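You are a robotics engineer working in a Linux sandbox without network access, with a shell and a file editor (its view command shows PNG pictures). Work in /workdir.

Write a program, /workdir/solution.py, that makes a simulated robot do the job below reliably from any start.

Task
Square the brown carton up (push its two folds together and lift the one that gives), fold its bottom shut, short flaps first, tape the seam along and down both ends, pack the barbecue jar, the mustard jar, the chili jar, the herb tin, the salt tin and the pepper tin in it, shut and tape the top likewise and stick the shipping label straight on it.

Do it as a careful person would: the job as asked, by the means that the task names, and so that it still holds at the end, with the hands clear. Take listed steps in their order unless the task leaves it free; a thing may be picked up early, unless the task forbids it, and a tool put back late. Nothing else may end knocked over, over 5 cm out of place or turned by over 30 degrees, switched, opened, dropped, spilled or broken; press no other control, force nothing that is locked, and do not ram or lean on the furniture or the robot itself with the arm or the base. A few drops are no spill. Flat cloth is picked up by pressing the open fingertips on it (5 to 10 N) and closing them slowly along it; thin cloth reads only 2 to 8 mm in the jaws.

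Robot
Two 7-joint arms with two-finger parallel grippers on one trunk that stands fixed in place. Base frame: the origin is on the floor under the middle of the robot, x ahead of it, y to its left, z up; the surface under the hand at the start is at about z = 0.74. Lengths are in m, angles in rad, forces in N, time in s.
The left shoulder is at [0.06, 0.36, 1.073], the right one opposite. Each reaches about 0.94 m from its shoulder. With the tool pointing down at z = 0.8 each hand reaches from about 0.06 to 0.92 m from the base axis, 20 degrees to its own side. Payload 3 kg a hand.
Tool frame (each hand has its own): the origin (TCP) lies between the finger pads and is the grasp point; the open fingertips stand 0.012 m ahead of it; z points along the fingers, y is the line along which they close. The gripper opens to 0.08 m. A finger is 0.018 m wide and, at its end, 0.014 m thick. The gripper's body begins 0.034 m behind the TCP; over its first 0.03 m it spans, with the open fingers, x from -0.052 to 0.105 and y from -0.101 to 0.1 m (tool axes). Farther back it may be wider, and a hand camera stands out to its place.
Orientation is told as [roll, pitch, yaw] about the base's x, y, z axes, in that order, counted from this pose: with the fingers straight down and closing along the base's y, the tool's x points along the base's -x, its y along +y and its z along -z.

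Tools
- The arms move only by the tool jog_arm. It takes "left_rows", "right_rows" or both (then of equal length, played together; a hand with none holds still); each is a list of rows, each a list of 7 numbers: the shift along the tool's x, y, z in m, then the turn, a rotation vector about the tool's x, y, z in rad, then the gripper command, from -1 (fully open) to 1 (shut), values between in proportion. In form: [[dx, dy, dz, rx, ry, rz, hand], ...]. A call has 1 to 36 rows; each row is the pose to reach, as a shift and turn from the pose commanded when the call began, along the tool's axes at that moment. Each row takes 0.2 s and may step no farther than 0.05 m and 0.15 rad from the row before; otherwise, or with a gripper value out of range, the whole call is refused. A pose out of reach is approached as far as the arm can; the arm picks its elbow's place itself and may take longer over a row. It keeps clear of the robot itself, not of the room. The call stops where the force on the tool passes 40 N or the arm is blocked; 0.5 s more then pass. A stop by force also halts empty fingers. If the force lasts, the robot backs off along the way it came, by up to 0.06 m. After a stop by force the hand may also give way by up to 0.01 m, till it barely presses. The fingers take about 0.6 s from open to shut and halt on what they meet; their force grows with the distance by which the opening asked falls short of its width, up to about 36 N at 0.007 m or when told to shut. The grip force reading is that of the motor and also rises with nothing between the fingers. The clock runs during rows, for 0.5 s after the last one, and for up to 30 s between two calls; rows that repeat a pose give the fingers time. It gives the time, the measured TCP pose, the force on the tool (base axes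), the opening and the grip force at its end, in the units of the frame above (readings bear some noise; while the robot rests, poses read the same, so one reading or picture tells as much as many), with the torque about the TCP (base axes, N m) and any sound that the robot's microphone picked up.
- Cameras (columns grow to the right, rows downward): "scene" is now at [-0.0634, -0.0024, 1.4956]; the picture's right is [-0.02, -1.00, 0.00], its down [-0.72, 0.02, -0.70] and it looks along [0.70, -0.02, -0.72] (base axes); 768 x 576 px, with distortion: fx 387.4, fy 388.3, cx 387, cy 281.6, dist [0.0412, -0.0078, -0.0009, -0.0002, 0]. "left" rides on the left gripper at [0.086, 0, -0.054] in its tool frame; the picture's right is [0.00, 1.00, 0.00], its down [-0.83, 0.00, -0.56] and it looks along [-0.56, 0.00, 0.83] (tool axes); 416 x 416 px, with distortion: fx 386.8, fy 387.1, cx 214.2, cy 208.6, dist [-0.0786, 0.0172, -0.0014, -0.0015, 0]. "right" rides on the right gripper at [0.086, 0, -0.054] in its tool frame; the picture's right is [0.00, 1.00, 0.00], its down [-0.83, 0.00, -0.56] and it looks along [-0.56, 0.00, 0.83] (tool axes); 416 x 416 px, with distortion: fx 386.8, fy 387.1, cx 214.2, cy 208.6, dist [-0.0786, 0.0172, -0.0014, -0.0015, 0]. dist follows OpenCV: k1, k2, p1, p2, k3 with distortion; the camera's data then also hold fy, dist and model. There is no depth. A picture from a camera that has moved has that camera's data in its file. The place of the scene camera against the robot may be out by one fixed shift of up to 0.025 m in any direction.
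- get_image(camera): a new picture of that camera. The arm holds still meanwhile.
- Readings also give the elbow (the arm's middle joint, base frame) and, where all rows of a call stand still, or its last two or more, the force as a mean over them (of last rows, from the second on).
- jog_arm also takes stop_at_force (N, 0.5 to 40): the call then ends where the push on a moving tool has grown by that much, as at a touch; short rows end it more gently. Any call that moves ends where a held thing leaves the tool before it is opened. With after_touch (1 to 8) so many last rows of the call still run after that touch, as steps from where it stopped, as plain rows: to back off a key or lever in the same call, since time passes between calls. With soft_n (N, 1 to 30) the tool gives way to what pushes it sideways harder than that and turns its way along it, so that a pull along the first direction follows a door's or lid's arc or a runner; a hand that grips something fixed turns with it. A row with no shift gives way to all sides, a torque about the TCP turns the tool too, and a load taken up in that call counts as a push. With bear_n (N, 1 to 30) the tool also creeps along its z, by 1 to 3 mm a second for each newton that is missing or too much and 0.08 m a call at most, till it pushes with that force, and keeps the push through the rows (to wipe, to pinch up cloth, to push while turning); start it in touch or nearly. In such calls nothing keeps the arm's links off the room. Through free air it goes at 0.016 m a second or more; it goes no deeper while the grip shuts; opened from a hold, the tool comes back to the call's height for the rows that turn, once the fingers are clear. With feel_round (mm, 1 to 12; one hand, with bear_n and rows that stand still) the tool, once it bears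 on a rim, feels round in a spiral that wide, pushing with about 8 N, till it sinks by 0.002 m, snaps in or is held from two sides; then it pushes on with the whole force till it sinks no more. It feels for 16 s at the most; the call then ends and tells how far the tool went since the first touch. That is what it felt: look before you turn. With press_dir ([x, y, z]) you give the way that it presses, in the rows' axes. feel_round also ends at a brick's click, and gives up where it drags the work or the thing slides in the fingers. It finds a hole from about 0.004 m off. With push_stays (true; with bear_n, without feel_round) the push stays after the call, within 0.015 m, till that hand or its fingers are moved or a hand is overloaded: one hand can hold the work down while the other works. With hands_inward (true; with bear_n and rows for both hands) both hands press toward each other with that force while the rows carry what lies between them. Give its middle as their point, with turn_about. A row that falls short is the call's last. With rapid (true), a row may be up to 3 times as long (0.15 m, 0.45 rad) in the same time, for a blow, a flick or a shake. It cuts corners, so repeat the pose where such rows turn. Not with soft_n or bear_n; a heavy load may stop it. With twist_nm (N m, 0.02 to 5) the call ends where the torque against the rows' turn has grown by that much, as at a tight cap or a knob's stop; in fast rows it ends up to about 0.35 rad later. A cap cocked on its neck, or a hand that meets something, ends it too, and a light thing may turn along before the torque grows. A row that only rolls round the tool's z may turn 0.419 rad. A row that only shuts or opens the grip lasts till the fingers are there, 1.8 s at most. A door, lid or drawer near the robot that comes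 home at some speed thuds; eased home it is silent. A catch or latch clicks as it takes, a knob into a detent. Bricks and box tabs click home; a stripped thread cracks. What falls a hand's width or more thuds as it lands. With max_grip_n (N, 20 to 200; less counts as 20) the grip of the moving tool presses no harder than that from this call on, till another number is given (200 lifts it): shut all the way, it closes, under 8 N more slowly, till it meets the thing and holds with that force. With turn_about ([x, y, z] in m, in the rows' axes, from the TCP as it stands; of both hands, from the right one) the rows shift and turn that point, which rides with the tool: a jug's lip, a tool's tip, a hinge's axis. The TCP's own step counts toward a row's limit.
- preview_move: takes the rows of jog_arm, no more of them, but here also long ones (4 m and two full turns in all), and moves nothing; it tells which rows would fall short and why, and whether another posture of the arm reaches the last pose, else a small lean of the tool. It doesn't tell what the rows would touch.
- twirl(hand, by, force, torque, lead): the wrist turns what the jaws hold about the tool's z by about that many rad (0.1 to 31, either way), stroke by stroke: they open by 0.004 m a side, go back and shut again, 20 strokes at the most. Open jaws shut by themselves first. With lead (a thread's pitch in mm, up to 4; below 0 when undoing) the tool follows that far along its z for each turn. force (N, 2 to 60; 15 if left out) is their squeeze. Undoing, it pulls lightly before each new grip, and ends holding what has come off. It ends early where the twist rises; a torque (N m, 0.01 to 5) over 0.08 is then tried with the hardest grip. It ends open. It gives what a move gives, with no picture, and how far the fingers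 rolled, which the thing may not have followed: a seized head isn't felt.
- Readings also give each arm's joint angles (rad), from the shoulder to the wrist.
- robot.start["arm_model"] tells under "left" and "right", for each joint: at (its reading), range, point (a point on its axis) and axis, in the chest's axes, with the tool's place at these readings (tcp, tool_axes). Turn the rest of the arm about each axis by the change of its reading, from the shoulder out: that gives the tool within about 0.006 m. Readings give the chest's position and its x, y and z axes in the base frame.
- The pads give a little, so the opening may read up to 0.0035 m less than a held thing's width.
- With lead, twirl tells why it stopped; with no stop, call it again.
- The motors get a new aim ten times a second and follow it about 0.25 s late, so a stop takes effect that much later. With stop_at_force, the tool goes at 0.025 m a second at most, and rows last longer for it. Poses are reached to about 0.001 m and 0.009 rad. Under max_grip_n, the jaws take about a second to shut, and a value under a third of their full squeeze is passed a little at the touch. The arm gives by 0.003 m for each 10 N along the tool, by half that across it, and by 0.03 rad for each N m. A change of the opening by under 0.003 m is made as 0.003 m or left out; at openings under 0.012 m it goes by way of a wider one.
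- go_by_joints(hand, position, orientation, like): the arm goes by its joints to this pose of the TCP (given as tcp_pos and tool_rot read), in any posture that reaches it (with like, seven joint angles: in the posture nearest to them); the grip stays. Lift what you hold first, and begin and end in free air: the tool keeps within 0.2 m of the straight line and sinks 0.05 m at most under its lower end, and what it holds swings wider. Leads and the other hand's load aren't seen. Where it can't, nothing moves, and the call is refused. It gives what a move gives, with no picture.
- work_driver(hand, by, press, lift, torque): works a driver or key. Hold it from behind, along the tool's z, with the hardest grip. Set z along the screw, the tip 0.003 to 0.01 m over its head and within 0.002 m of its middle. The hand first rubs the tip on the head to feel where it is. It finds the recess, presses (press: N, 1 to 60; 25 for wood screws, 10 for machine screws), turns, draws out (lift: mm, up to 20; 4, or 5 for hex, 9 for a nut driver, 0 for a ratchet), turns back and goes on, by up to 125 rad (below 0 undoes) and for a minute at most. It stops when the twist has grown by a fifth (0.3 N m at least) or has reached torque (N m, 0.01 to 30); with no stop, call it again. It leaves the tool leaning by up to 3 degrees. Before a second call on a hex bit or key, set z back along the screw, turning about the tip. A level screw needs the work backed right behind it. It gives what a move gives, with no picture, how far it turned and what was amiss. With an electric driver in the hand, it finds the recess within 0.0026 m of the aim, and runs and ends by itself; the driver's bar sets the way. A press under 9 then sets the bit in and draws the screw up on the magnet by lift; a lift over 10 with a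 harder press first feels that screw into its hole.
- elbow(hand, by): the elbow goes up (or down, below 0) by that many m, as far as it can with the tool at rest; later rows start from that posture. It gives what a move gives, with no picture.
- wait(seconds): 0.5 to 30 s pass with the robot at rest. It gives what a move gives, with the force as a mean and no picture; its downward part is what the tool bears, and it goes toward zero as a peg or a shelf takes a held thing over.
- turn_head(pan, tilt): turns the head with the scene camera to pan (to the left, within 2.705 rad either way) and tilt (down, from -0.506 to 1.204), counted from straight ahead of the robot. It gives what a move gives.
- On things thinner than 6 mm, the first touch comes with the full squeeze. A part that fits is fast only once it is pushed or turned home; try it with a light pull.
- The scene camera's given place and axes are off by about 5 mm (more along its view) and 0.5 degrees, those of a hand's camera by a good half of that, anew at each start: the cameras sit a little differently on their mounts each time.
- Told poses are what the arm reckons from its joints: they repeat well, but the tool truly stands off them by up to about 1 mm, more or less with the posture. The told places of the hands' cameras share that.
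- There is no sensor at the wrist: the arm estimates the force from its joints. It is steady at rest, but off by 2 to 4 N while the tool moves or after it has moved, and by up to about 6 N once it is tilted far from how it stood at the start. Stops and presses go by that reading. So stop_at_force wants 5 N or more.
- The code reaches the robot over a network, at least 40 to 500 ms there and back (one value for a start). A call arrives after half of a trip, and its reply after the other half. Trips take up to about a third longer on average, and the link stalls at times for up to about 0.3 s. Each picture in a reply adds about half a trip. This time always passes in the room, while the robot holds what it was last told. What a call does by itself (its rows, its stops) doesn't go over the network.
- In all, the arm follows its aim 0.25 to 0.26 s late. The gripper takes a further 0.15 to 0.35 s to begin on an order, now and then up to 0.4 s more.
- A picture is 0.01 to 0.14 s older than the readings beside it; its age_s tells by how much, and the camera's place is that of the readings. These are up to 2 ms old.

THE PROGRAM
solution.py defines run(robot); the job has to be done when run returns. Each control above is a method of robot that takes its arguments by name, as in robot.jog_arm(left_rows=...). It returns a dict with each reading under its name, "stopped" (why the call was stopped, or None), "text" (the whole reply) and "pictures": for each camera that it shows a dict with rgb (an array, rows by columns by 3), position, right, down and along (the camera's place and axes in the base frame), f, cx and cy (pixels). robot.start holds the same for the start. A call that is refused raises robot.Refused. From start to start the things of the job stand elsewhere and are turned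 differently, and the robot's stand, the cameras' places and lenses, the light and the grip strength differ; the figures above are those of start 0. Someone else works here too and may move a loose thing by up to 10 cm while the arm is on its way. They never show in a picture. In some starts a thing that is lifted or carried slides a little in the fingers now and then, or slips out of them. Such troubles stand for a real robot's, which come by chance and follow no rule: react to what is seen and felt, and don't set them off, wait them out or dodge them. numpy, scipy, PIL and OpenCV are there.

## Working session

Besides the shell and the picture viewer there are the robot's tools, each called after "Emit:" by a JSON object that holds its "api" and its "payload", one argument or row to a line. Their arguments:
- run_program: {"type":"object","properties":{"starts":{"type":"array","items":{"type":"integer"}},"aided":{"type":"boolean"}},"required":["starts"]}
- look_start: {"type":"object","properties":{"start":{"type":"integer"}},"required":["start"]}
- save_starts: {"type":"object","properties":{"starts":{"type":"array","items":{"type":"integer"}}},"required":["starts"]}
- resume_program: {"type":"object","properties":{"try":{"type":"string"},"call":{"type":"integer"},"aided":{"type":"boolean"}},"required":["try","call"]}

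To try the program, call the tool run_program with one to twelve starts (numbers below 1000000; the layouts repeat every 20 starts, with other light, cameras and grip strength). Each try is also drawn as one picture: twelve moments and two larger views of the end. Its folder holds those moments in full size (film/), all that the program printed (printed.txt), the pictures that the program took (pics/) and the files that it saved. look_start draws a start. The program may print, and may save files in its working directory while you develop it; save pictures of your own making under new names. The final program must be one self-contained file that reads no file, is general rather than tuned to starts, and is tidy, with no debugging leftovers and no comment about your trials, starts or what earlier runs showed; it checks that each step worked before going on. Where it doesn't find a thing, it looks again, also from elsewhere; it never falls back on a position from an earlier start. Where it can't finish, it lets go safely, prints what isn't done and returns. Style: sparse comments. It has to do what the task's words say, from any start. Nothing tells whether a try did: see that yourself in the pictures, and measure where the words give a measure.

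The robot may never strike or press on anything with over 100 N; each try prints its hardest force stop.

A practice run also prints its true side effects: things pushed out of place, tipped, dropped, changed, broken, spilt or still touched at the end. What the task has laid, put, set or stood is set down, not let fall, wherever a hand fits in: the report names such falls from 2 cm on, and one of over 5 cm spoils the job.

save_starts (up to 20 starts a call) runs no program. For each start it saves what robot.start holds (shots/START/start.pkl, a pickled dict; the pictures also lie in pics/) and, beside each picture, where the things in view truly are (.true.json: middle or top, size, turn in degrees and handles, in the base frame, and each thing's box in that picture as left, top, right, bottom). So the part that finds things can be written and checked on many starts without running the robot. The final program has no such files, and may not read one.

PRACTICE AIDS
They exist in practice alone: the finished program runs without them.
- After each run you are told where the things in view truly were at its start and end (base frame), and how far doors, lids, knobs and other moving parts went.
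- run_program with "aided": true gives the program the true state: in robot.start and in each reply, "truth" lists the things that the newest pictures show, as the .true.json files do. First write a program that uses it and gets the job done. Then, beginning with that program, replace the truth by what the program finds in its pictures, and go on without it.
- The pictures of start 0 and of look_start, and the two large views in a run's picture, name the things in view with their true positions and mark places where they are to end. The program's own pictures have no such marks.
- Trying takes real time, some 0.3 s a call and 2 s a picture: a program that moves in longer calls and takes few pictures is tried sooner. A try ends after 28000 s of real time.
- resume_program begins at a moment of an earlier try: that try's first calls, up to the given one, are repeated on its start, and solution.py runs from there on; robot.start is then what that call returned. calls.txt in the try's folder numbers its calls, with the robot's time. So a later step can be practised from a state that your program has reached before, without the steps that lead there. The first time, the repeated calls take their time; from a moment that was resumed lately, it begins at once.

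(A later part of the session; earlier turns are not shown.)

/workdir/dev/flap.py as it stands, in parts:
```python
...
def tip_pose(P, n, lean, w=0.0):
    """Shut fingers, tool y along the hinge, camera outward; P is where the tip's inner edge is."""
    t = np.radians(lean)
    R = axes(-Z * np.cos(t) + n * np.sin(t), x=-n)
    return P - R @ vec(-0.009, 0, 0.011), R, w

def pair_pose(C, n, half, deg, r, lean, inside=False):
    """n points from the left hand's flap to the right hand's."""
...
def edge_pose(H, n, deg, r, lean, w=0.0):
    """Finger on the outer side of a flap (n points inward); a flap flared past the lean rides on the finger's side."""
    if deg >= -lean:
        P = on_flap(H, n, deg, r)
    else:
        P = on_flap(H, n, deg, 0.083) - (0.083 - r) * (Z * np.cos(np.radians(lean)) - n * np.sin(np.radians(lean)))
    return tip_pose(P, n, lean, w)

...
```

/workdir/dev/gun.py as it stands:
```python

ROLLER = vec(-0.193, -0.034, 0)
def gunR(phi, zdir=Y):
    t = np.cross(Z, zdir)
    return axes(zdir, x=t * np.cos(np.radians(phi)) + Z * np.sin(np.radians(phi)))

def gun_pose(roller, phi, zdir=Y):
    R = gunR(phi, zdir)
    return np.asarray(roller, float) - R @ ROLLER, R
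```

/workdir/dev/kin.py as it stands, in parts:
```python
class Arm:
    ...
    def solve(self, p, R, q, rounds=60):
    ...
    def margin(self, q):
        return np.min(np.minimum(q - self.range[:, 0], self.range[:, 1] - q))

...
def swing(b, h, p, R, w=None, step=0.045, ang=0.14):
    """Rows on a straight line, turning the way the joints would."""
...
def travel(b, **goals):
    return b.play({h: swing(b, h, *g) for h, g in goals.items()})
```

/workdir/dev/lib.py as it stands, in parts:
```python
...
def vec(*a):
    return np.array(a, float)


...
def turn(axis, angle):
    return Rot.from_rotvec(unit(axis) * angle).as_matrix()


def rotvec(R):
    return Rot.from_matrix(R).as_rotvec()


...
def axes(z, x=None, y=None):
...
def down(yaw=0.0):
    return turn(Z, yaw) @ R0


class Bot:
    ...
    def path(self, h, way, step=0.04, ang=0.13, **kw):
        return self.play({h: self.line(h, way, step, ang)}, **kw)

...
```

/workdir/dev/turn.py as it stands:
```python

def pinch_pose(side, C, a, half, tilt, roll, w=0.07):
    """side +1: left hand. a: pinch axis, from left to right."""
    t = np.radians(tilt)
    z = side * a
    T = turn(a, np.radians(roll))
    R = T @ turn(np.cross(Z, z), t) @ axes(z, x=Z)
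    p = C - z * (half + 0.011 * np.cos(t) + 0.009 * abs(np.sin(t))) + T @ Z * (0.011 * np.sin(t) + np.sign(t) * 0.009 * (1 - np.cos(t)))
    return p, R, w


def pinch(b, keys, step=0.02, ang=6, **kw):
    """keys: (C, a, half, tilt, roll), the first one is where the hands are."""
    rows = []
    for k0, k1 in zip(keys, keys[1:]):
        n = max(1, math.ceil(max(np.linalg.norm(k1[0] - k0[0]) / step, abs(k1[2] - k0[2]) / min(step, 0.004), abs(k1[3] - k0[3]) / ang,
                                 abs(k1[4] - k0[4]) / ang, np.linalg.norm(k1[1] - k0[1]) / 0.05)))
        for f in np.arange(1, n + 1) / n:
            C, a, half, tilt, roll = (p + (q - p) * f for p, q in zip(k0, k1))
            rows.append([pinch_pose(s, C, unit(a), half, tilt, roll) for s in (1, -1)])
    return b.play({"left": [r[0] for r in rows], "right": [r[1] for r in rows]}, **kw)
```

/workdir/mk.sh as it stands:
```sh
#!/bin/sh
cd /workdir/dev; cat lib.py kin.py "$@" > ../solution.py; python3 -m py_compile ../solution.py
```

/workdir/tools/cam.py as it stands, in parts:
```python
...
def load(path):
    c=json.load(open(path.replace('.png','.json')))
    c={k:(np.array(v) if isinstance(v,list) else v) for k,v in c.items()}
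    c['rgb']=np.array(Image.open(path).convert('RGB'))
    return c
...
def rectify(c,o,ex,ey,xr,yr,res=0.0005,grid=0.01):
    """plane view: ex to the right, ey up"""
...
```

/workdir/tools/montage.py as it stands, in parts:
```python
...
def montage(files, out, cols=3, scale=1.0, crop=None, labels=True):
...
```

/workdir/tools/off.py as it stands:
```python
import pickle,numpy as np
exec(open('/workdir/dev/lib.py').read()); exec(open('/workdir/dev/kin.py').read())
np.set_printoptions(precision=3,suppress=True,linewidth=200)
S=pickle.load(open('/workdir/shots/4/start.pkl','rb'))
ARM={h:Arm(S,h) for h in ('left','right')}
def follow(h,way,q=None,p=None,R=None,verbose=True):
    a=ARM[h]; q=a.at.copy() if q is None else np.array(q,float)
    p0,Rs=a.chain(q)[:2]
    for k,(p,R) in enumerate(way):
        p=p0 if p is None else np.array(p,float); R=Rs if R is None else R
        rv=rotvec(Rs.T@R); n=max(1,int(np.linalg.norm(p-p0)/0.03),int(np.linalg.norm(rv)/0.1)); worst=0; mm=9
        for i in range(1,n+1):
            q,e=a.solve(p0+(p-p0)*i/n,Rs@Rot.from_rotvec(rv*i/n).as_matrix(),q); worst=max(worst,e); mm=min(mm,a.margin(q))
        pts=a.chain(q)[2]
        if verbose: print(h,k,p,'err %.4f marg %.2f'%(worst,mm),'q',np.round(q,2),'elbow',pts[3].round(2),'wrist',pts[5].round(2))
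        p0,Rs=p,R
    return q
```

View /workdir/v/a.png

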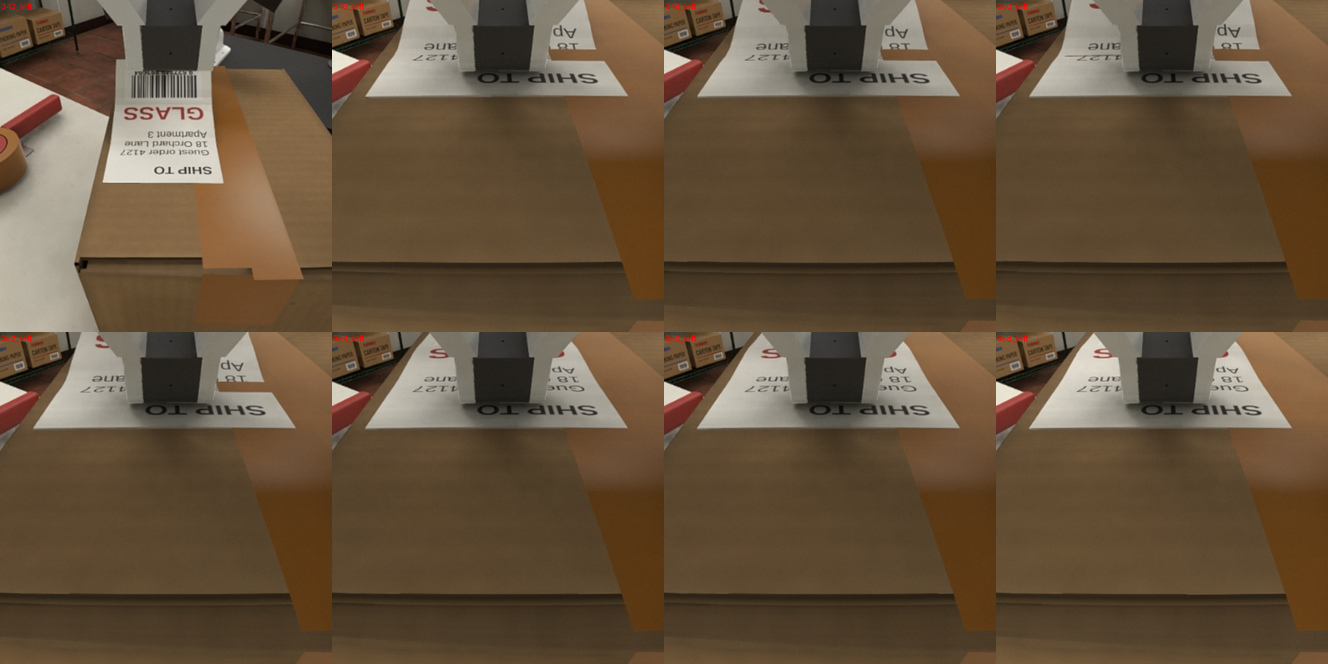

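```bash
cd /workdir
cat > tools/grid.py <<'E'
exec(open('/workdir/tools/off.py').read())
for f in ('flap','gun','turn'): exec(open('/workdir/dev/%s.py'%f).read())
import itertools,sys
from multiprocessing import Pool
def poses(C,psi):
    d=turn(Z,np.radians(psi))@X; s=np.cross(Z,d); out=[]
    for T in (0.93,0.847):
        c=np.r_[C,T]; E=c+d*0.1237; N=c-d*0.1237
        out+=[('far','right',gun_pose(E+d*0.03-Z*0.055,92,s)),('far','right',gun_pose(E+d*0.02+Z*0.03,90,s)),('near','right',gun_pose(N-d*0.012-Z*0.055,15,s)),('near','right',gun_pose(N-d*0.035-Z*0.055,50,s))]
        out+=[('sflap','left',tip_pose(c+d*(0.21 if T<0.9 else 0.14)+Z*(0.02 if T<0.9 else 0.13),-d,0)[:2]),('sflap','left',tip_pose(c+d*0.06,-d,15)[:2])]
        out+=[('nflap','right',tip_pose(c-d*(0.21 if T<0.9 else 0.14)+Z*0.02,d,0)[:2]),('lflap','left',tip_pose(c+s*0.2+Z*0.02,-s,30)[:2]),('lflap','right',tip_pose(c-s*0.2+Z*0.02,s,30)[:2])]
    for z,roll in ((0.847,180),(1.0,90),(0.825,0)):
        for h,sg in (('left',1),('right',-1)):
            p,R,_=pinch_pose(sg,np.r_[C,z],-s,0.1,0,roll); R=turn(np.cross(Z,-sg*s),np.radians(14))@R
            out.append(('flip',h,(p,R)))
    return out
def score(a):
    C,psi=a; bad=set()
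    for n,h,(p,R) in poses(C,psi):
        if n+h[0] in bad: continue
        arm=ARM[h]; ok=False
        for q5,q7,q3 in ((0,0,0),(1.2,0.6,0),(-1.2,0.6,0),(1.2,-1.8,0),(0,-2.2,0),(-1.2,2,0),(1.2,2,0),(-1.2,-1.8,0)):
            q,e=arm.solve(p,R,[0.1,0.2,q3,2.1,q5,1.1,q7],40)
            if e<1e-3 and arm.margin(q)>0.15 and q[3]>0.75: ok=True; break
        if not ok: bad.add(n+h[0])
    return bad
if __name__=='__main__':
    print(ARM['left'].range.T)
    xs=(0.42,0.47,0.52,0.57,0.62,0.67); ys=(0.05,-0.05,-0.15)
    with Pool(2) as P:
        for psi in (15,25,35,45):
            r=P.map(score,[((x,y),psi) for y in ys for x in xs]); print('psi',psi,xs)
            for i,y in enumerate(ys): print('  %5.2f'%y,' | '.join('%-20s'%','.join(sorted(b)) for b in r[i*6:i*6+6]))
E
time OMP_NUM_THREADS=1 python3 tools/grid.py
python3 - <<'E'
import json,glob,numpy as np
for s in range(20):
    T={}
    for f in glob.glob('/workdir/shots/%d/pics/*.true.json'%s):
        d=json.load(open(f))
        for t in (d if isinstance(d,list) else d.get('things',d)): T[t['name']]=t
    i=T['brown carton inside']; y=np.radians(i['yaw']); u=np.array([np.cos(y),np.sin(y)]); v=np.array([-u[1],u[0]])
    L=np.array(i['top'][:2])+0.045*v-0.12*u; M=L+0.205*u
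    its=[(np.array(t['centre'][:2])-M) for n,t in T.items() if n.endswith(('jar','tin'))]
    g=T.get('red tape gun'); l=T.get('shipping label')
    print(s,'M',M.round(2),'yaw',i['yaw'],'gun',None if g is None else (np.array(g['centre'][:2])-M).round(2),'lab',None if l is None else (l['centre'][:2],l['yaw']),' '.join('(%.2f,%.2f)'%tuple(p) for p in its))
E
```

```text
[[-2.862 -1.728 -2.862  0.105 -2.862 -0.576 -3.648]
 [ 2.862  1.728  2.862  3.037  2.862  3.124  2.077]]
psi 15 (0.42, 0.47, 0.52, 0.57, 0.62, 0.67)
   0.05 flipl,lflapl,nearr   | nearr                | nearr                | farr                 | farr,sflapl          | farr,sflapl         
  -0.05 lflapl,nearr,nflapr  | nearr,nflapr         | nearr                | nearr,sflapl         | farr,sflapl          | farr,sflapl         
  -0.15 nearr,nflapr         | nearr,nflapr         | nearr,nflapr,sflapl  | nearr,nflapr,sflapl  | farr,sflapl          | farr,sflapl         
psi 25 (0.42, 0.47, 0.52, 0.57, 0.62, 0.67)
   0.05 flipl,lflapl,nearr   | lflapl,nearr         | nearr                | farr                 | farr                 | farr,sflapl         
  -0.05 lflapl,nearr,nflapr  | lflapl,nearr,nflapr  | nearr,nflapr         | farr                 | farr,sflapl          | farr,sflapl         
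  -0.15 flipl,nearr,nflapr   | nearr,nflapr         | nflapr               | nflapr,sflapl        | farr,sflapl          | farr,sflapl         
psi 35 (0.42, 0.47, 0.52, 0.57, 0.62, 0.67)
   0.05 flipl,lflapl,nearr,nflapr | flipl,lflapl,nearr   | farr,lflapl          | farr                 | farr                 | farr,flipr,lflapr,sflapl
  -0.05 flipl,lflapl,nearr,nflapr | flipl,nflapr         | nflapr               | farr                 | farr                 | farr,flipr,lflapr,sflapl
  -0.15 flipl,lflapl,nearr,nflapr | flipl,nflapr         | flipl,nflapr         | farr,flipl,nflapr    | farr,sflapl          | farr,flipr,lflapr,sflapl
psi 45 (0.42, 0.47, 0.52, 0.57, 0.62, 0.67)
   0.05 flipl,lflapl,nflapr  | farr,flipl,lflapl    | farr,flipl           | farr                 | farr,flipr,lflapr    | farr,flipr,lflapr   
  -0.05 flipl,lflapl,nflapr  | flipl,lflapl,nflapr  | farr,flipl,nflapr    | farr,flipl           | farr,flipl,flipr     | farr,flipl,flipr,lflapr,sflapl
  -0.15 flipl,nflapr         | flipl,nflapr         | flipl,nflapr         | farr,flipl           | farr,flipl,flipr,sflapl | farr,flipl,flipr,lflapr,sflapl
0 M [0.55 0.01] yaw -61.0 gun [ 0.02 -0.32] lab ([0.65, -0.486], -91.0) (-0.09,0.25) (-0.12,0.36) (-0.00,0.34) (0.16,0.37) (0.01,0.45) (0.18,0.10)
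1 M [ 0.58 -0.05] yaw -84.0 gun None lab ([0.626, -0.569], -99.0) (-0.14,0.23) (0.19,0.18) (0.03,0.26) (-0.11,0.45) (-0.06,0.29) (0.08,0.40)
2 M [0.54 0.05] yaw -90.0 gun None lab ([0.61, -0.41], -90.0) (0.14,0.27) (0.19,0.36) (-0.02,0.29) (-0.07,0.40) (0.05,0.46) (0.18,0.07)
3 M [0.59 0.05] yaw -90.0 gun None lab ([0.66, -0.41], -90.0) (-0.17,0.26) (0.00,0.30) (0.09,0.31) (-0.08,0.43) (-0.00,0.44) (0.08,0.43)
4 M [ 0.59 -0.05] yaw -90.0 gun [-0.   -0.31] lab ([0.66, -0.51], -90.0) (0.09,0.46) (0.18,0.18) (0.19,0.01) (-0.00,0.33) (-0.10,0.44) (0.13,0.35)
5 M [ 0.48 -0.1 ] yaw -90.0 gun None lab ([0.56, -0.56], -90.0) (0.07,0.46) (0.08,0.37) (0.19,0.16) (0.15,0.29) (0.00,0.32) (0.16,0.41)
6 M [ 0.67 -0.08] yaw -98.0 gun None lab ([0.583, -0.546], -60.0) (-0.02,0.38) (-0.07,0.29) (0.16,0.30) (-0.03,0.48) (-0.17,0.32) (0.07,0.45)
7 M [ 0.64 -0.05] yaw -90.0 gun None lab ([0.71, -0.51], -90.0) (-0.16,0.26) (-0.11,0.46) (0.15,0.26) (-0.14,0.38) (-0.01,0.39) (0.19,0.09)
8 M [ 0.47 -0.11] yaw -79.0 gun [ 0.08 -0.27] lab ([0.498, -0.589], -74.0) (-0.11,0.36) (-0.05,0.45) (0.20,0.10) (0.09,0.34) (0.00,0.30) (0.16,0.38)
9 M [ 0.44 -0.16] yaw -102.0 gun None lab ([0.446, -0.664], -80.0) (-0.10,0.28) (0.10,0.26) (-0.01,0.43) (0.01,0.30) (0.09,0.43) (0.17,0.46)
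10 M [0.59 0.  ] yaw -90.0 gun None lab ([0.66, -0.46], -90.0) (0.01,0.45) (-0.01,0.28) (0.11,0.26) (-0.15,0.27) (-0.06,0.35) (0.16,0.40)
11 M [ 0.44 -0.12] yaw -75.0 gun None lab ([0.437, -0.573], -99.0) (-0.09,0.38) (-0.01,0.29) (0.13,0.36) (-0.14,0.26) (0.11,0.26) (0.04,0.43)
12 M [ 0.49 -0.11] yaw -83.0 gun [ 0.1  -0.27] lab ([0.642, -0.609], -66.0) (-0.09,0.28) (0.08,0.30) (0.21,0.28) (-0.01,0.36) (-0.09,0.44) (0.20,0.41)
13 M [ 0.54 -0.05] yaw -90.0 gun [-0.   -0.31] lab ([0.61, -0.51], -90.0) (-0.10,0.33) (-0.01,0.28) (0.01,0.42) (0.11,0.46) (0.18,0.24) (0.17,0.09)
14 M [ 0.59 -0.1 ] yaw -90.0 gun [-0.   -0.31] lab ([0.66, -0.56], -90.0) (-0.12,0.32) (0.04,0.37) (0.09,0.27) (-0.16,0.41) (-0.06,0.40) (0.13,0.37)
15 M [0.46 0.03] yaw -84.0 gun None lab ([0.54, -0.457], -98.0) (-0.07,0.29) (0.03,0.35) (0.11,0.29) (0.07,0.45) (-0.08,0.47) (0.20,0.17)
16 M [ 0.59 -0.1 ] yaw -90.0 gun None lab ([0.66, -0.56], -90.0) (0.09,0.36) (0.19,0.26) (0.00,0.37) (-0.09,0.31) (-0.07,0.40) (0.01,0.28)
17 M [ 0.46 -0.01] yaw -98.0 gun None lab ([0.524, -0.514], -52.0) (-0.14,0.36) (0.25,0.29) (-0.06,0.30) (0.02,0.38) (0.13,0.39) (0.05,0.27)
18 M [0.48 0.05] yaw -90.0 gun None lab ([0.56, -0.41], -90.0) (-0.01,0.24) (0.17,0.28) (-0.11,0.24) (-0.17,0.37) (-0.03,0.46) (0.14,0.42)
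19 M [ 0.5  -0.03] yaw -73.0 gun [ 0.1  -0.28] lab ([0.64, -0.495], -91.0) (0.16,0.33) (0.00,0.28) (0.08,0.53) (-0.08,0.32) (0.20,0.22) (0.24,0.32)
real	0m5.646s
user	0m9.851s
sys	0m0.112s
```

```bash
cd /workdir && cat > /tmp/r.py <<'E'
import sys,glob; sys.path.insert(0,'tools')
from cam import *; from montage import montage
from PIL import ImageDraw
ims=[]
for s in map(int,sys.argv[1:]):
    c=load(glob.glob('shots/%d/pics/*scene.png'%s)[0])
    im=rectify(c,(0,0,0.74),(0,-1,0),(1,0,0),(-0.8,0.8),(0.1,1.15),res=0.0025,grid=0.1); ImageDraw.Draw(im).text((3,3),str(s),fill=(255,0,0)); ims.append(im)
montage(ims,'v/a.png',3,0.9)
E
python3 /tmp/r.py 6 7 9 11 17 0 19 12 8
```

```text
(no output)
```

View /workdir/v/a.png

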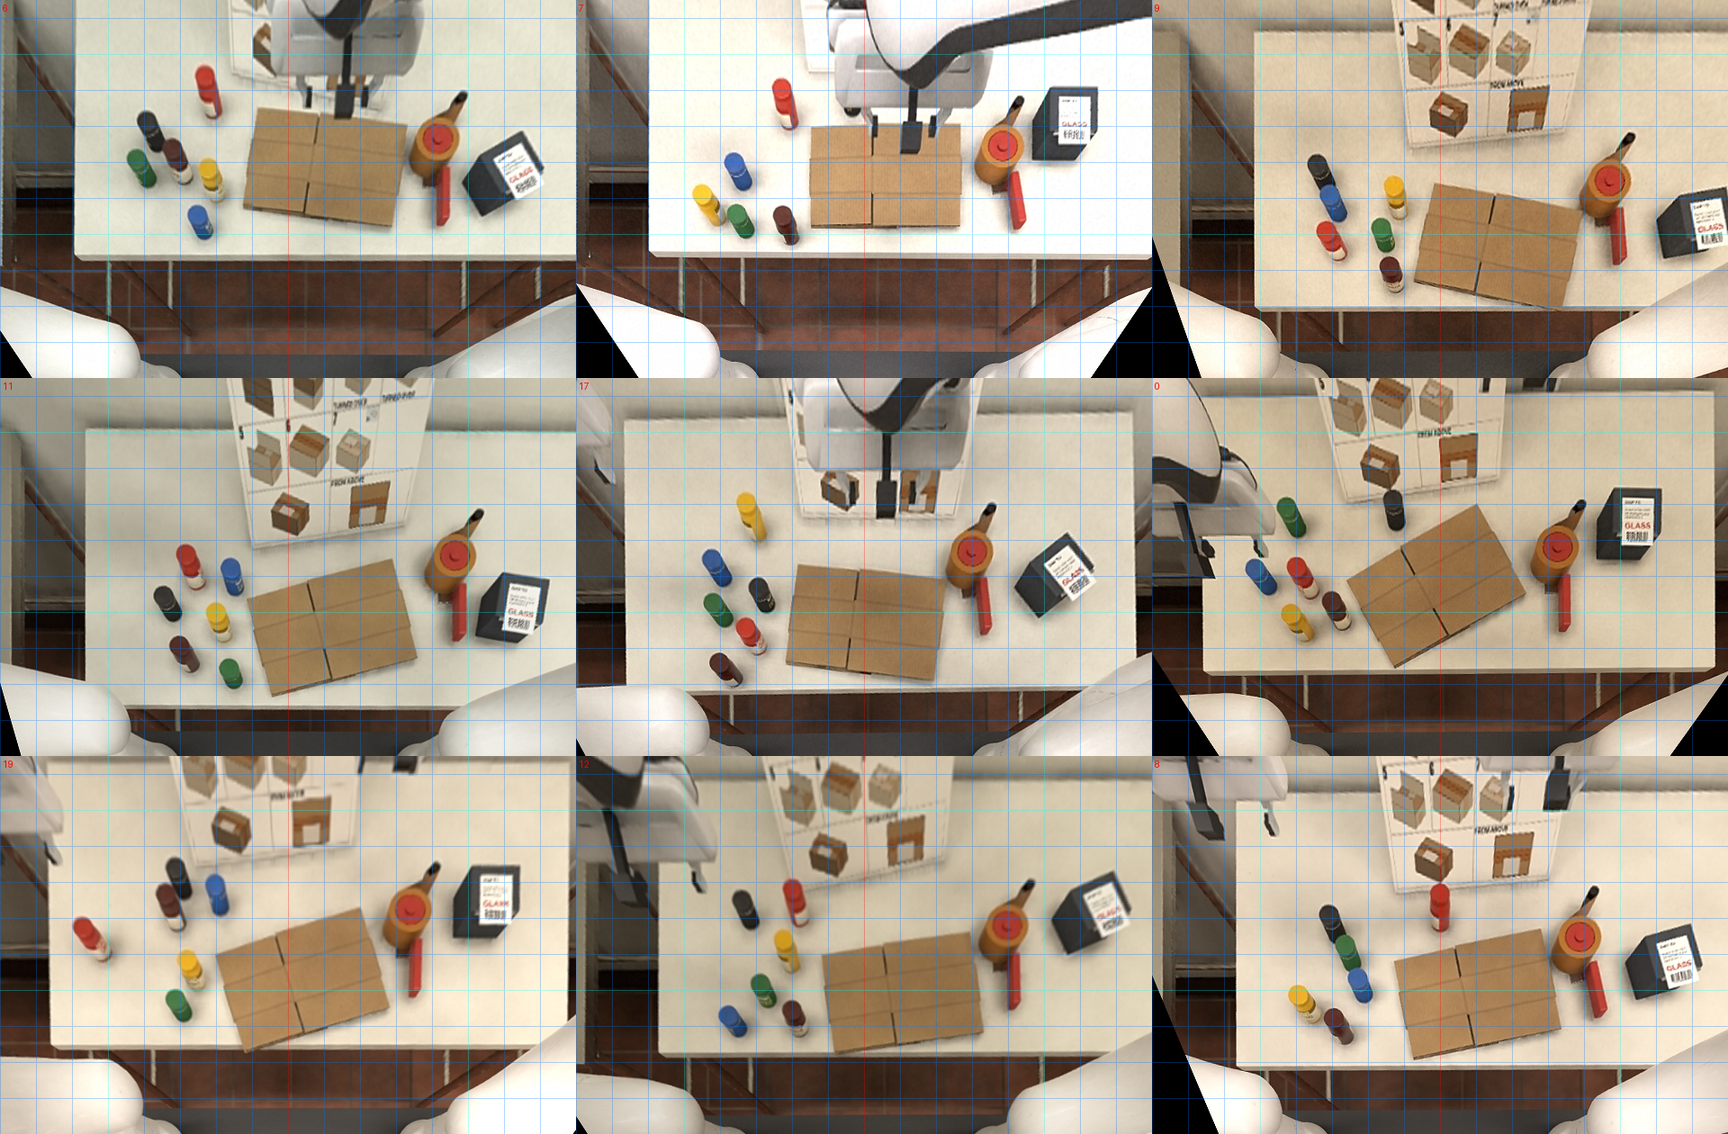

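```bash
cd /workdir && cat > dev/e24.py <<'E'

def preview(b, left, right):
    rows = {}
    n = max(len(left), len(right))
    for h, path in (("left", left), ("right", right)):
        path = list(path) + [path[-1]] * (n - len(path))
        rows[h + "_rows"] = [[*map(float, b.R[h].T @ (q[0] - b.p[h])), *map(float, rotvec(b.R[h].T @ q[1])), 0.0] for q in path]
    return b.r.preview_move(**rows)

def via(b, h, q, up=0.08):
    s = swing(b, h, q[0] + Z * up, q[1], None, 0.15, 0.5)
    return [s[min(len(s) - 1, int(round(len(s) * f / 5)) - 1 if f > 0 else 0)] for f in range(1, 6)] + [q]

def phases(b, C, psi):
    d = turn(Z, np.radians(psi)) @ X; s = np.cross(Z, d); out = {}
    def add(n, l, r): out[n] = (via(b, "left", l[0]) + l[1:], via(b, "right", r[0]) + r[1:])
    for T, t in ((0.93, "B"), (0.847, "T")):
        c = np.r_[C, T]; E = c + d * 0.1237; N = c - d * 0.1237
        keys = [(-12, .072, 10), (55, .072, 10), (105, .06, 15)] if t == "B" else [(-10, .07, 0), (-105, .065, 0), (-75, 0.07, 5), (0, .07, 5), (55, .072, 10), (100, .06, 15)]
        P = [pair_pose(c - Z * 0.007, -d, 0.12, *k) for k in keys]
        add("s" + t, [p[0] for p in P], [p[1] for p in P])
        hold = tip_pose(c + s * 0.036, -s, 10)
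        e = [edge_pose(c - s * 0.085, s, *k) for k in ((-65, .065, 20), (0, .065, 30), (40, .055, 45), (80, .055, 45))]
        add("r" + t, [hold], [(e[0][0] - s * 0.03, e[0][1])] + e)
        f = [edge_pose(c + s * 0.085, -s, *k) for k in ((-65, .065, 20), (0, .065, 30), (40, .055, 45), (80, .055, 45))]
        add("l" + t, [(f[0][0] + s * 0.03, f[0][1])] + f, [e[-1]])
        add("f" + t, [(c - d * 0.06 + Z * 0.012, axes(-Z, x=-d))], [gun_pose(E + d * 0.025 - Z * 0.055, 90, s), gun_pose(E + d * 0.01 + Z * 0.01, 88, s), gun_pose(E - d * 0.04 + Z * 0.01, 75, s)])
        add("n" + t, [tip_pose(c + s * 0.058 + d * 0.02, -s, 35)], [gun_pose(E - d * 0.04 + Z * 0.01, 75, s), gun_pose(c + Z * 0.01, 60, s), gun_pose(N + Z * 0.01, 40, s), gun_pose(N - d * 0.01 - Z * 0.055, 22, s), gun_pose(N - d * 0.012 - Z * 0.055, 52, s), gun_pose(N - d * 0.03 - Z * 0.055, 50, s)])
    fl = {}
    for h, sg in (("left", 1), ("right", -1)):
        fl[h] = []
        for z, roll in ((0.825, 0), (1.0, 0), (1.0, 60), (1.0, 120), (1.0, 180), (0.847, 180)):
            p, R, _ = pinch_pose(sg, np.r_[C, z], -s, 0.1, 0, roll)
            fl[h].append((p, turn(np.cross(Z, -sg * s), np.radians(14)) @ R))
    add("flip", fl["left"], fl["right"])
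    return out

def run(robot):
    b = Bot(robot)
    travel(b, left=(vec(0.45, 0.3, 1.05), down(), 0.05), right=(vec(0.45, -0.3, 1.05), down(), 0.05))
    f = open("prev.txt", "w")
    for C, psi in [((0.55, 0), 35), ((0.55, 0), 20), ((0.48, 0), 30)]:
        for n, (l, r) in phases(b, C, psi).items():
            rep = preview(b, l, r)
            print(C, psi, n, len(l), len(r), rep["text"][:600], file=f)
    f.close()
E
./mk.sh flap.py gun.py turn.py e24.py
```

```text
(no output)
```

Emit:
{"api": "run_program", "payload": {
  "starts": [4],
  "aided": true
}}

```text
start 4: the program ran to its end; ended at 5 s after 34 calls; force stops 0; side effects: none; picture: runs/038_start4/film.png
truly, at the start (base frame, m): brown carton middle [0.585, 0.035, 0.742], turned -90.0 degrees; barbecue jar middle [0.671, 0.405, 0.777], turned -100.0 degrees; brown carton inside top [0.54, 0.035, 0.828], turned -90.0 degrees; mustard jar middle [0.768, 0.135, 0.777], turned 111.0 degrees; chili jar middle [0.772, -0.035, 0.777], turned 102.0 degrees; herb tin middle [0.582, 0.281, 0.769], turned 166.0 degrees; salt tin middle [0.483, 0.392, 0.769], turned 5.0 degrees; pepper tin middle [0.716, 0.299, 0.769], turned 125.0 degrees; shipping label middle [0.66, -0.51, 0.815], turned -90.0 degrees; brown carton back wall middle [0.585, -0.135, 0.752], turned to 178.0 degrees (shut 90.0, open 0.0); brown carton back bottom flap middle [0.491, -0.135, 0.752], turned to 0.0 degrees (shut 90.0, open 0.0); brown carton back top flap middle [0.679, -0.135, 0.752], turned to 0.0 degrees (shut 90.0, open 0.0); brown carton right bottom flap middle [0.495, -0.17, 0.745], turned to -0.0 degrees (shut 90.0, open 0.0); red tape gun middle [0.584, -0.361, 0.769], turned 10.0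 degrees; brown carton left wall middle [0.585, 0.07, 0.749], turned to 2.0 degrees (shut 90.0, open 0.0); brown carton front bottom flap middle [0.491, 0.035, 0.742], turned to 0.0 degrees (shut 90.0, open 0.0)
truly, at the end (base frame, m): brown carton middle [0.585, 0.035, 0.742], turned -90.0 degrees; barbecue jar middle [0.671, 0.405, 0.777], turned -100.0 degrees; brown carton inside top [0.54, 0.035, 0.828], turned -90.0 degrees; mustard jar middle [0.768, 0.135, 0.777], turned 111.0 degrees; chili jar middle [0.772, -0.035, 0.777], turned 102.0 degrees; herb tin middle [0.582, 0.281, 0.769], turned 166.0 degrees; salt tin middle [0.483, 0.392, 0.769], turned 5.0 degrees; pepper tin middle [0.716, 0.299, 0.769], turned 125.0 degrees; shipping label middle [0.66, -0.51, 0.815], turned -90.0 degrees; red tape gun middle [0.584, -0.361, 0.769], turned 10.0 degrees; brown carton right bottom flap middle [0.495, -0.17, 0.745], turned to -0.0 degrees (shut 90.0, open 0.0); brown carton back bottom flap middle [0.491, -0.135, 0.752], turned to 0.0 degrees (shut 90.0, open 0.0); brown carton right wall middle [0.585, -0.17, 0.745], turned to 2.0 degrees (shut 90.0, open 0.0); brown carton back wall middle [0.585, -0.135, 0.752], turned to 178.0 degrees (shut 90.0, open 0.0); brown carton left bottom flap middle [0.495, 0.07, 0.749], turned to 0.0 degrees (shut 90.0, open 0.0); brown carton right top flap middle [0.675, -0.17, 0.745], turned to -0.0 degrees (shut 90.0, open 0.0)
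truly, parts that move: brown carton back wall turns from 90 (shut) to 0 (open) degrees: 178 at the start, 178 to 178 on the way, 178 at the end; brown carton back bottom flap turns from 90 (shut) to 0 (open) degrees: 0 at the start, 0 to 0 on the way, 0 at the end; brown carton back top flap turns from 90 (shut) to 0 (open) degrees: 0 at the start, 0 to 0 on the way, 0 at the end; brown carton right bottom flap turns from 90 (shut) to 0 (open) degrees: -0 at the start, -0 to -0 on the way, -0 at the end; brown carton left wall turns from 90 (shut) to 0 (open) degrees: 2 at the start, 2 to 2 on the way, 2 at the end; brown carton front bottom flap turns from 90 (shut) to 0 (open) degrees: 0 at the start, 0 to 0 on the way, 0 at the end; brown carton left bottom flap turns from 90 (shut) to 0 (open) degrees: 0 at the start, 0 to 0 on the way, 0 at the end; brown carton right wall turns from 90 (shut) to 0 (open) degrees: 2 at the start, 2 to 2 on the way, 2 at the end
```

```bash
cd /workdir && cat $(ls -d runs/* | tail -1)/prev.txt | cut -c1-420
```

```text
(0.55, 0) 35 sB 8 8 every row is in reach
(0.55, 0) 35 rB 6 10 every row is in reach
(0.55, 0) 35 lB 10 6 every row is in reach
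(0.55, 0) 35 fB 6 8 right hand would fall short: row 5, 6 (row 5: the arm is stretched; short by 0.036 m and 0.192 rad; another posture of the arm reaches the last pose)
(0.55, 0) 35 nB 6 11 every row is in reach
(0.55, 0) 35 sT 11 11 every row is in reach
(0.55, 0) 35 rT 6 10 every row is in reach
(0.55, 0) 35 lT 10 6 every row is in reach
(0.55, 0) 35 fT 6 8 right hand would fall short: row 5, 6 (row 5: the arm is stretched; short by 0.032 m and 0.192 rad; another posture of the arm reaches the last pose)
(0.55, 0) 35 nT 6 11 every row is in reach
(0.55, 0) 35 flip 11 11 every row is in reach
(0.55, 0) 20 sB 8 8 every row is in reach
(0.55, 0) 20 rB 6 10 every row is in reach
(0.55, 0) 20 lB 10 6 every row is in reach
(0.55, 0) 20 fB 6 8 every row is in reach
(0.55, 0) 20 nB 6 11 every row is in reach
(0.55, 0) 20 sT 11 11 every row is in reach
(0.55, 0) 20 rT 6 10 every row is in reach
(0.55, 0) 20 lT 10 6 every row is in reach
(0.55, 0) 20 fT 6 8 every row is in reach
(0.55, 0) 20 nT 6 11 every row is in reach
(0.55, 0) 20 flip 11 11 every row is in reach
(0.48, 0) 30 sB 8 8 every row is in reach
(0.48, 0) 30 rB 6 10 every row is in reach
(0.48, 0) 30 lB 10 6 every row is in reach
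(0.48, 0) 30 fB 6 8 every row is in reach
(0.48, 0) 30 nB 6 11 every row is in reach
(0.48, 0) 30 sT 11 11 every row is in reach
(0.48, 0) 30 rT 6 10 every row is in reach
(0.48, 0) 30 lT 10 6 every row is in reach
(0.48, 0) 30 fT 6 8 every row is in reach
(0.48, 0) 30 nT 6 11 every row is in reach
(0.48, 0) 30 flip 11 11 every row is in reach
```

```bash
cd /workdir && python3 - <<'E'
s=open('dev/e24.py').read()
i=s.index('    for C, psi in [')
s=s[:i]+'''    import re
    for psi in (12, 20, 28, 36):
        for y in (0.05, -0.03, -0.11):
            for x in (0.44, 0.48, 0.52, 0.56, 0.60, 0.63):
                out = []
                for n, (l, r) in phases(b, (x, y), psi).items():
                    t = preview(b, l, r)["text"]
                    if "every row" not in t: out.append(n + ":" + t)
                print(psi, y, x, "|", " ## ".join(out).replace("\\n", " "), file=f)
    f.close()
'''
open('dev/e24.py','w').write(s)
E
./mk.sh flap.py gun.py turn.py e24.py
```

```text
(no output)
```

Emit:
{"api": "run_program", "payload": {
  "starts": [4],
  "aided": true
}}

```text
start 4: the program ran to its end; ended at 92 s after 793 calls; force stops 0; side effects: none; picture: runs/039_start4/film.png
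truly, at the start (base frame, m): brown carton middle [0.585, 0.035, 0.742], turned -90.0 degrees; barbecue jar middle [0.671, 0.405, 0.777], turned -100.0 degrees; brown carton inside top [0.54, 0.035, 0.828], turned -90.0 degrees; mustard jar middle [0.768, 0.135, 0.777], turned 111.0 degrees; chili jar middle [0.772, -0.035, 0.777], turned 102.0 degrees; herb tin middle [0.582, 0.281, 0.769], turned 166.0 degrees; salt tin middle [0.483, 0.392, 0.769], turned 5.0 degrees; pepper tin middle [0.716, 0.299, 0.769], turned 125.0 degrees; shipping label middle [0.66, -0.51, 0.815], turned -90.0 degrees; brown carton back wall middle [0.585, -0.135, 0.752], turned to 178.0 degrees (shut 90.0, open 0.0); brown carton back bottom flap middle [0.491, -0.135, 0.752], turned to 0.0 degrees (shut 90.0, open 0.0); brown carton back top flap middle [0.679, -0.135, 0.752], turned to 0.0 degrees (shut 90.0, open 0.0); brown carton right bottom flap middle [0.495, -0.17, 0.745], turned to -0.0 degrees (shut 90.0, open 0.0); red tape gun middle [0.584, -0.361, 0.769], turned 10.0 degrees; brown carton left wall middle [0.585, 0.07, 0.749], turned to 2.0 degrees (shut 90.0, open 0.0); brown carton front bottom flap middle [0.491, 0.035, 0.742], turned to 0.0 degrees (shut 90.0, open 0.0)
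truly, at the end (base frame, m): brown carton middle [0.585, 0.035, 0.742], turned -90.0 degrees; barbecue jar middle [0.671, 0.405, 0.777], turned -100.0 degrees; brown carton inside top [0.54, 0.035, 0.828], turned -90.0 degrees; mustard jar middle [0.768, 0.135, 0.777], turned 111.0 degrees; chili jar middle [0.772, -0.035, 0.777], turned 102.0 degrees; herb tin middle [0.582, 0.281, 0.769], turned 166.0 degrees; salt tin middle [0.483, 0.392, 0.769], turned 5.0 degrees; pepper tin middle [0.716, 0.299, 0.769], turned 125.0 degrees; shipping label middle [0.66, -0.51, 0.815], turned -90.0 degrees; red tape gun middle [0.584, -0.361, 0.769], turned 10.0 degrees; brown carton right bottom flap middle [0.495, -0.17, 0.745], turned to -0.0 degrees (shut 90.0, open 0.0); brown carton back bottom flap middle [0.491, -0.135, 0.752], turned to 0.0 degrees (shut 90.0, open 0.0); brown carton right wall middle [0.585, -0.17, 0.745], turned to 2.0 degrees (shut 90.0, open 0.0); brown carton back wall middle [0.585, -0.135, 0.752], turned to 178.0 degrees (shut 90.0, open 0.0); brown carton left bottom flap middle [0.495, 0.07, 0.749], turned to 0.0 degrees (shut 90.0, open 0.0); brown carton left wall middle [0.585, 0.07, 0.749], turned to 2.0 degrees (shut 90.0, open 0.0)
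truly, parts that move: brown carton back wall turns from 90 (shut) to 0 (open) degrees: 178 at the start, 178 to 178 on the way, 178 at the end; brown carton back bottom flap turns from 90 (shut) to 0 (open) degrees: 0 at the start, 0 to 0 on the way, 0 at the end; brown carton back top flap turns from 90 (shut) to 0 (open) degrees: 0 at the start, 0 to 0 on the way, 0 at the end; brown carton right bottom flap turns from 90 (shut) to 0 (open) degrees: -0 at the start, -0 to -0 on the way, -0 at the end; brown carton left wall turns from 90 (shut) to 0 (open) degrees: 2 at the start, 2 to 2 on the way, 2 at the end; brown carton front bottom flap turns from 90 (shut) to 0 (open) degrees: 0 at the start, 0 to 0 on the way, 0 at the end; brown carton left bottom flap turns from 90 (shut) to 0 (open) degrees: 0 at the start, 0 to 0 on the way, 0 at the end; brown carton right wall turns from 90 (shut) to 0 (open) degrees: 2 at the start, 2 to 2 on the way, 2 at the end
```

```bash
cd /workdir; python3 - <<'E'
import glob,re
for l in open(sorted(glob.glob('runs/*'))[-1]+'/prev.txt'):
    h,t=l.split('|',1); o=[]
    for p in t.split('##'):
        if ':' not in p: continue
        n=p.split(':')[0].strip()
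        for m in re.finditer(r'(left|right) hand would fall short: row ([\d, ]+)\(row \d+: ([^;]*); short by ([\d.]+) m and ([\d.]+)',p):
            o.append('%s.%s[%s]%s %d'%(n,m[1][0],m[2].replace(' ',''),m[3].replace('the arm is ','')[:14],1000*float(m[4])))
        if 'fall short' not in p: o.append(p[:80])
    print(h,'; '.join(o))
E
```

```text
12 0.05 0.44  
12 0.05 0.48  
12 0.05 0.52  
12 0.05 0.56  
12 0.05 0.6  
12 0.05 0.63  sB.l[5,6]stretched 24; fB.r[5,6,7]stretched 42; sT.l[8]stretched 30; fT.r[5,6,7]stretched 36
12 -0.03 0.44  nB.r[8,9,10,11]joint 4 at its 63; nT.r[8,9,10,11]joint 4 at its 58
12 -0.03 0.48  nB.r[8,9,10,11]joint 4 at its 25; nT.r[8,9,10]joint 4 at its 19
12 -0.03 0.52  nB.r[9,10]joint 4 at its 91
12 -0.03 0.56  
12 -0.03 0.6  sB.l[5,6]stretched 29; sT.l[8]stretched 36
12 -0.03 0.63  sB.l[5,6,7]stretched 50; fB.r[5]stretched 10; sT.l[7,8,9]stretched 70; fT.r[6]stretched 51
12 -0.11 0.44  nB.r[8,9,10,11]joint 4 at its 80; nT.r[8,9,10,11]joint 4 at its 77
12 -0.11 0.48  nB.r[8,9,10,11]joint 4 at its 38; nT.r[8,9,10,11]joint 4 at its 34
12 -0.11 0.52  nB.r[9,10]joint 4 at its 107
12 -0.11 0.56  sB.l[5,6]stretched 32; sT.l[7,8]stretched 5
12 -0.11 0.6  sB.l[5,6,7]stretched 62; sT.l[5,6,7,8,9]stretched 17
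12 -0.11 0.63  sB.l[5,6,7,8]stretched 81; sT.l[5,6,7,8,9,10,11]stretched 43
20 0.05 0.44  nB.r[8,9,10]joint 4 at its 3
20 0.05 0.48  
20 0.05 0.52  
20 0.05 0.56  
20 0.05 0.6  fB.r[5,6,7]stretched 42; fT.r[5,6,7]stretched 38
20 0.05 0.63  sB.l[5]stretched 11; fB.r[4,5,6,7]stretched 5; fT.r[5,6,7]stretched 82
20 -0.03 0.44  nB.r[8,9,10,11]joint 4 at its 35; nT.r[8,9,10,11]joint 4 at its 31
20 -0.03 0.48  nB.r[9,10]joint 4 at its 102
20 -0.03 0.52  
20 -0.03 0.56  
20 -0.03 0.6  sB.l[5]stretched 13; fB.r[5]stretched 8; fT.r[6]stretched 30
20 -0.03 0.63  sB.l[5,6]stretched 37; fB.r[5,6,7]stretched 54; sT.l[7,8,9]stretched 23; fT.r[4,5,6,7]stretched 5
20 -0.11 0.44  nB.r[8,9,10,11]the arm would  14; sT.r[8]joint 4 at its 15; nT.r[8,9,10,11]joint 4 at its 31
20 -0.11 0.48  nB.r[9,10]the arm would  80
20 -0.11 0.52  
20 -0.11 0.56  sB.l[5]stretched 15
20 -0.11 0.6  sB.l[5,6]stretched 46; sT.l[7,8,9]stretched 58
20 -0.11 0.63  sB.l[5,6,7,8]stretched 68; fB.r[5,6,7]stretched 31; sT.l[5,6,7,8,9,10]stretched 28; fT.r[5,6,7]stretched 27
28 0.05 0.44  nB.r[9]joint 4 at its 51
28 0.05 0.48  
28 0.05 0.52  
28 0.05 0.56  fB.r[5,6,7]stretched 43; fT.r[5,6,7]stretched 28
28 0.05 0.6  fB.r[4,5,6,7]stretched 5; fT.r[5,6,7]stretched 82
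28 0.05 0.63  fB.r[4,5,6,7,8]stretched 42; fT.r[4,5,6,7,8]stretched 45
28 -0.03 0.44  nB.r[9,10]the arm would  85
28 -0.03 0.48  
28 -0.03 0.52  
28 -0.03 0.56  
28 -0.03 0.6  fB.r[5,6,7]stretched 53; fT.r[5,6,7]stretched 49
28 -0.03 0.63  sB.l[5,6]stretched 20; fB.r[4,5,6,7]stretched 6; sT.l[8]stretched 10; fT.r[4,5,6,7]stretched 9
28 -0.11 0.44  nB.r[9]the arm would  26; sT.r[8]joint 4 at its 25; nT.r[9]the arm would  22
28 -0.11 0.48  
28 -0.11 0.52  
28 -0.11 0.56  
28 -0.11 0.6  sB.l[5,6]stretched 27; fB.r[5,6]stretched 24; sT.l[8]stretched 29; fT.r[5,6]stretched 23
28 -0.11 0.63  sB.l[5,6,7]stretched 51; fB.r[5,6,7]stretched 66; sT.l[5,6,7,8,9]stretched 11; fT.r[5,6,7]stretched 63
36 0.05 0.44  lB.l[6]joint 2, 4 at  18; lT.l[5,6]joint 4 at its 8
36 0.05 0.48  
36 0.05 0.52  fB.r[5,6]stretched 17; fT.r[5,6]stretched 8
36 0.05 0.56  fB.r[4,5,6,7]stretched 30; fT.r[4,5,6,7]stretched 17
36 0.05 0.6  fB.r[4,5,6,7,8]stretched 33; fT.r[4,5,6,7,8]stretched 33
36 0.05 0.63  fB.r[4,5,6,7,8]stretched 99; nB.r[5]stretched 14; fT.r[4,5,6,7,8]stretched 88
36 -0.03 0.44  
36 -0.03 0.48  
36 -0.03 0.52  
36 -0.03 0.56  fB.r[5,6]stretched 27; fT.r[5,6,7]stretched 24
36 -0.03 0.6  fB.r[5,6,7]stretched 83; fT.r[5,6,7]stretched 79
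36 -0.03 0.63  fB.r[4,5,6,7,8]stretched 51; fT.r[4,5,6,7,8]stretched 70
36 -0.11 0.44  sT.r[8]joint 4 at its 26; flip.l[5,6,7,8,9,10,11]joint 5 at its 16
36 -0.11 0.48  flip.l[5,7,8,9,11]joint 5 at its 8
36 -0.11 0.52  
36 -0.11 0.56  
36 -0.11 0.6  sB.l[5]stretched 5; fB.r[5,6,7]stretched 57; fT.r[5,6,7]stretched 53
36 -0.11 0.63  sB.l[5,6]stretched 30; fB.r[4,5,6,7,8]stretched 18; sT.l[8]stretched 38; fT.r[4,5,6,7,8]stretched 31
```

```bash
cd /workdir
cat dev/e7.py dev/e8.py; python3 - <<'E'
import sys,glob; sys.path.insert(0,'tools')
from cam import *; from montage import montage
ims=[]
for s in (0,1,2,3,7,12):
    for h in ('left','right'):
        ims.append(Image.open(glob.glob('shots/%d/pics/*%s.png'%(s,h))[0]).convert('RGB'))
montage(ims,'v/a.png',4,0.9)
E
```

```text
def run(robot):
    b = Bot(robot); b.w["right"] = 0.0
    b.path("left", [(vec(0.585, 0.06, 0.85), down(), 0.0), (vec(0.585, 0.06, 0.775),)])
    b.move("left", vec(0.585, 0.06, 0.755), step=0.005); b.show("hold", ["left"])
    y = -0.12
    b.path("right", [gun_pose((0.66, y, 0.86), 50), gun_pose((0.66, y, 0.78), 50)]); b.show("above", ["right"])
    b.move("right", *gun_pose((0.66, y, 0.755), 50), step=0.004); b.show("press", ["right"]); b.state("press", also=["red tape gun"])
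    for x in (0.63, 0.60, 0.55):
        b.move("right", *gun_pose((x, y, 0.755), 50), step=0.01); b.show("roll", ["right"])
    b.state("rolled", also=["red tape gun"])
    b.move("right", *gun_pose((0.53, y, 0.80), 50), step=0.01); b.show("lift", ["right"]); b.state("lift", also=["red tape gun"])
    for phi in (70, 90, 110):
        b.path("right", [gun_pose((0.53, y, 0.80), phi - 10), gun_pose((0.53, y, 0.80), phi)]); b.show("tilt", ["right"]); b.state("tilt", also=["red tape gun"])
    b.move("right", *gun_pose((0.52, y, 0.86), 110), step=0.01); b.show("lift", ["right"]); b.state("lift", also=["red tape gun"])
    quiet()

def run(robot):
    b = Bot(robot)
    u = -Y; L = vec(0.585, 0.155, 0.74)
    def go(a, c, press):
        return b.play({"right": [square_poses(L, u, d, press)[1] for d in np.linspace(a, c, int(abs(c - a) / 3) + 2)[1:]]})
    go(135, 133, 0.005); b.state("133")
    for k in range(2):
        b.note(robot.wait(seconds=15)); b.show("wait", ["right"])
    go(133, 100, 0.001); b.state("100"); b.show("100", ["right"])
    go(100, 88, -0.004); b.state("88")
    b.move("right", b.p["right"] + u * 0.05 + Z * 0.03, step=0.005); b.state("free")
    b.move("right", b.p["right"] + u * 0.03 + Z * 0.05, step=0.01); b.state("free")
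    b.note(robot.wait(seconds=10)); b.state("waited")
    quiet()
```

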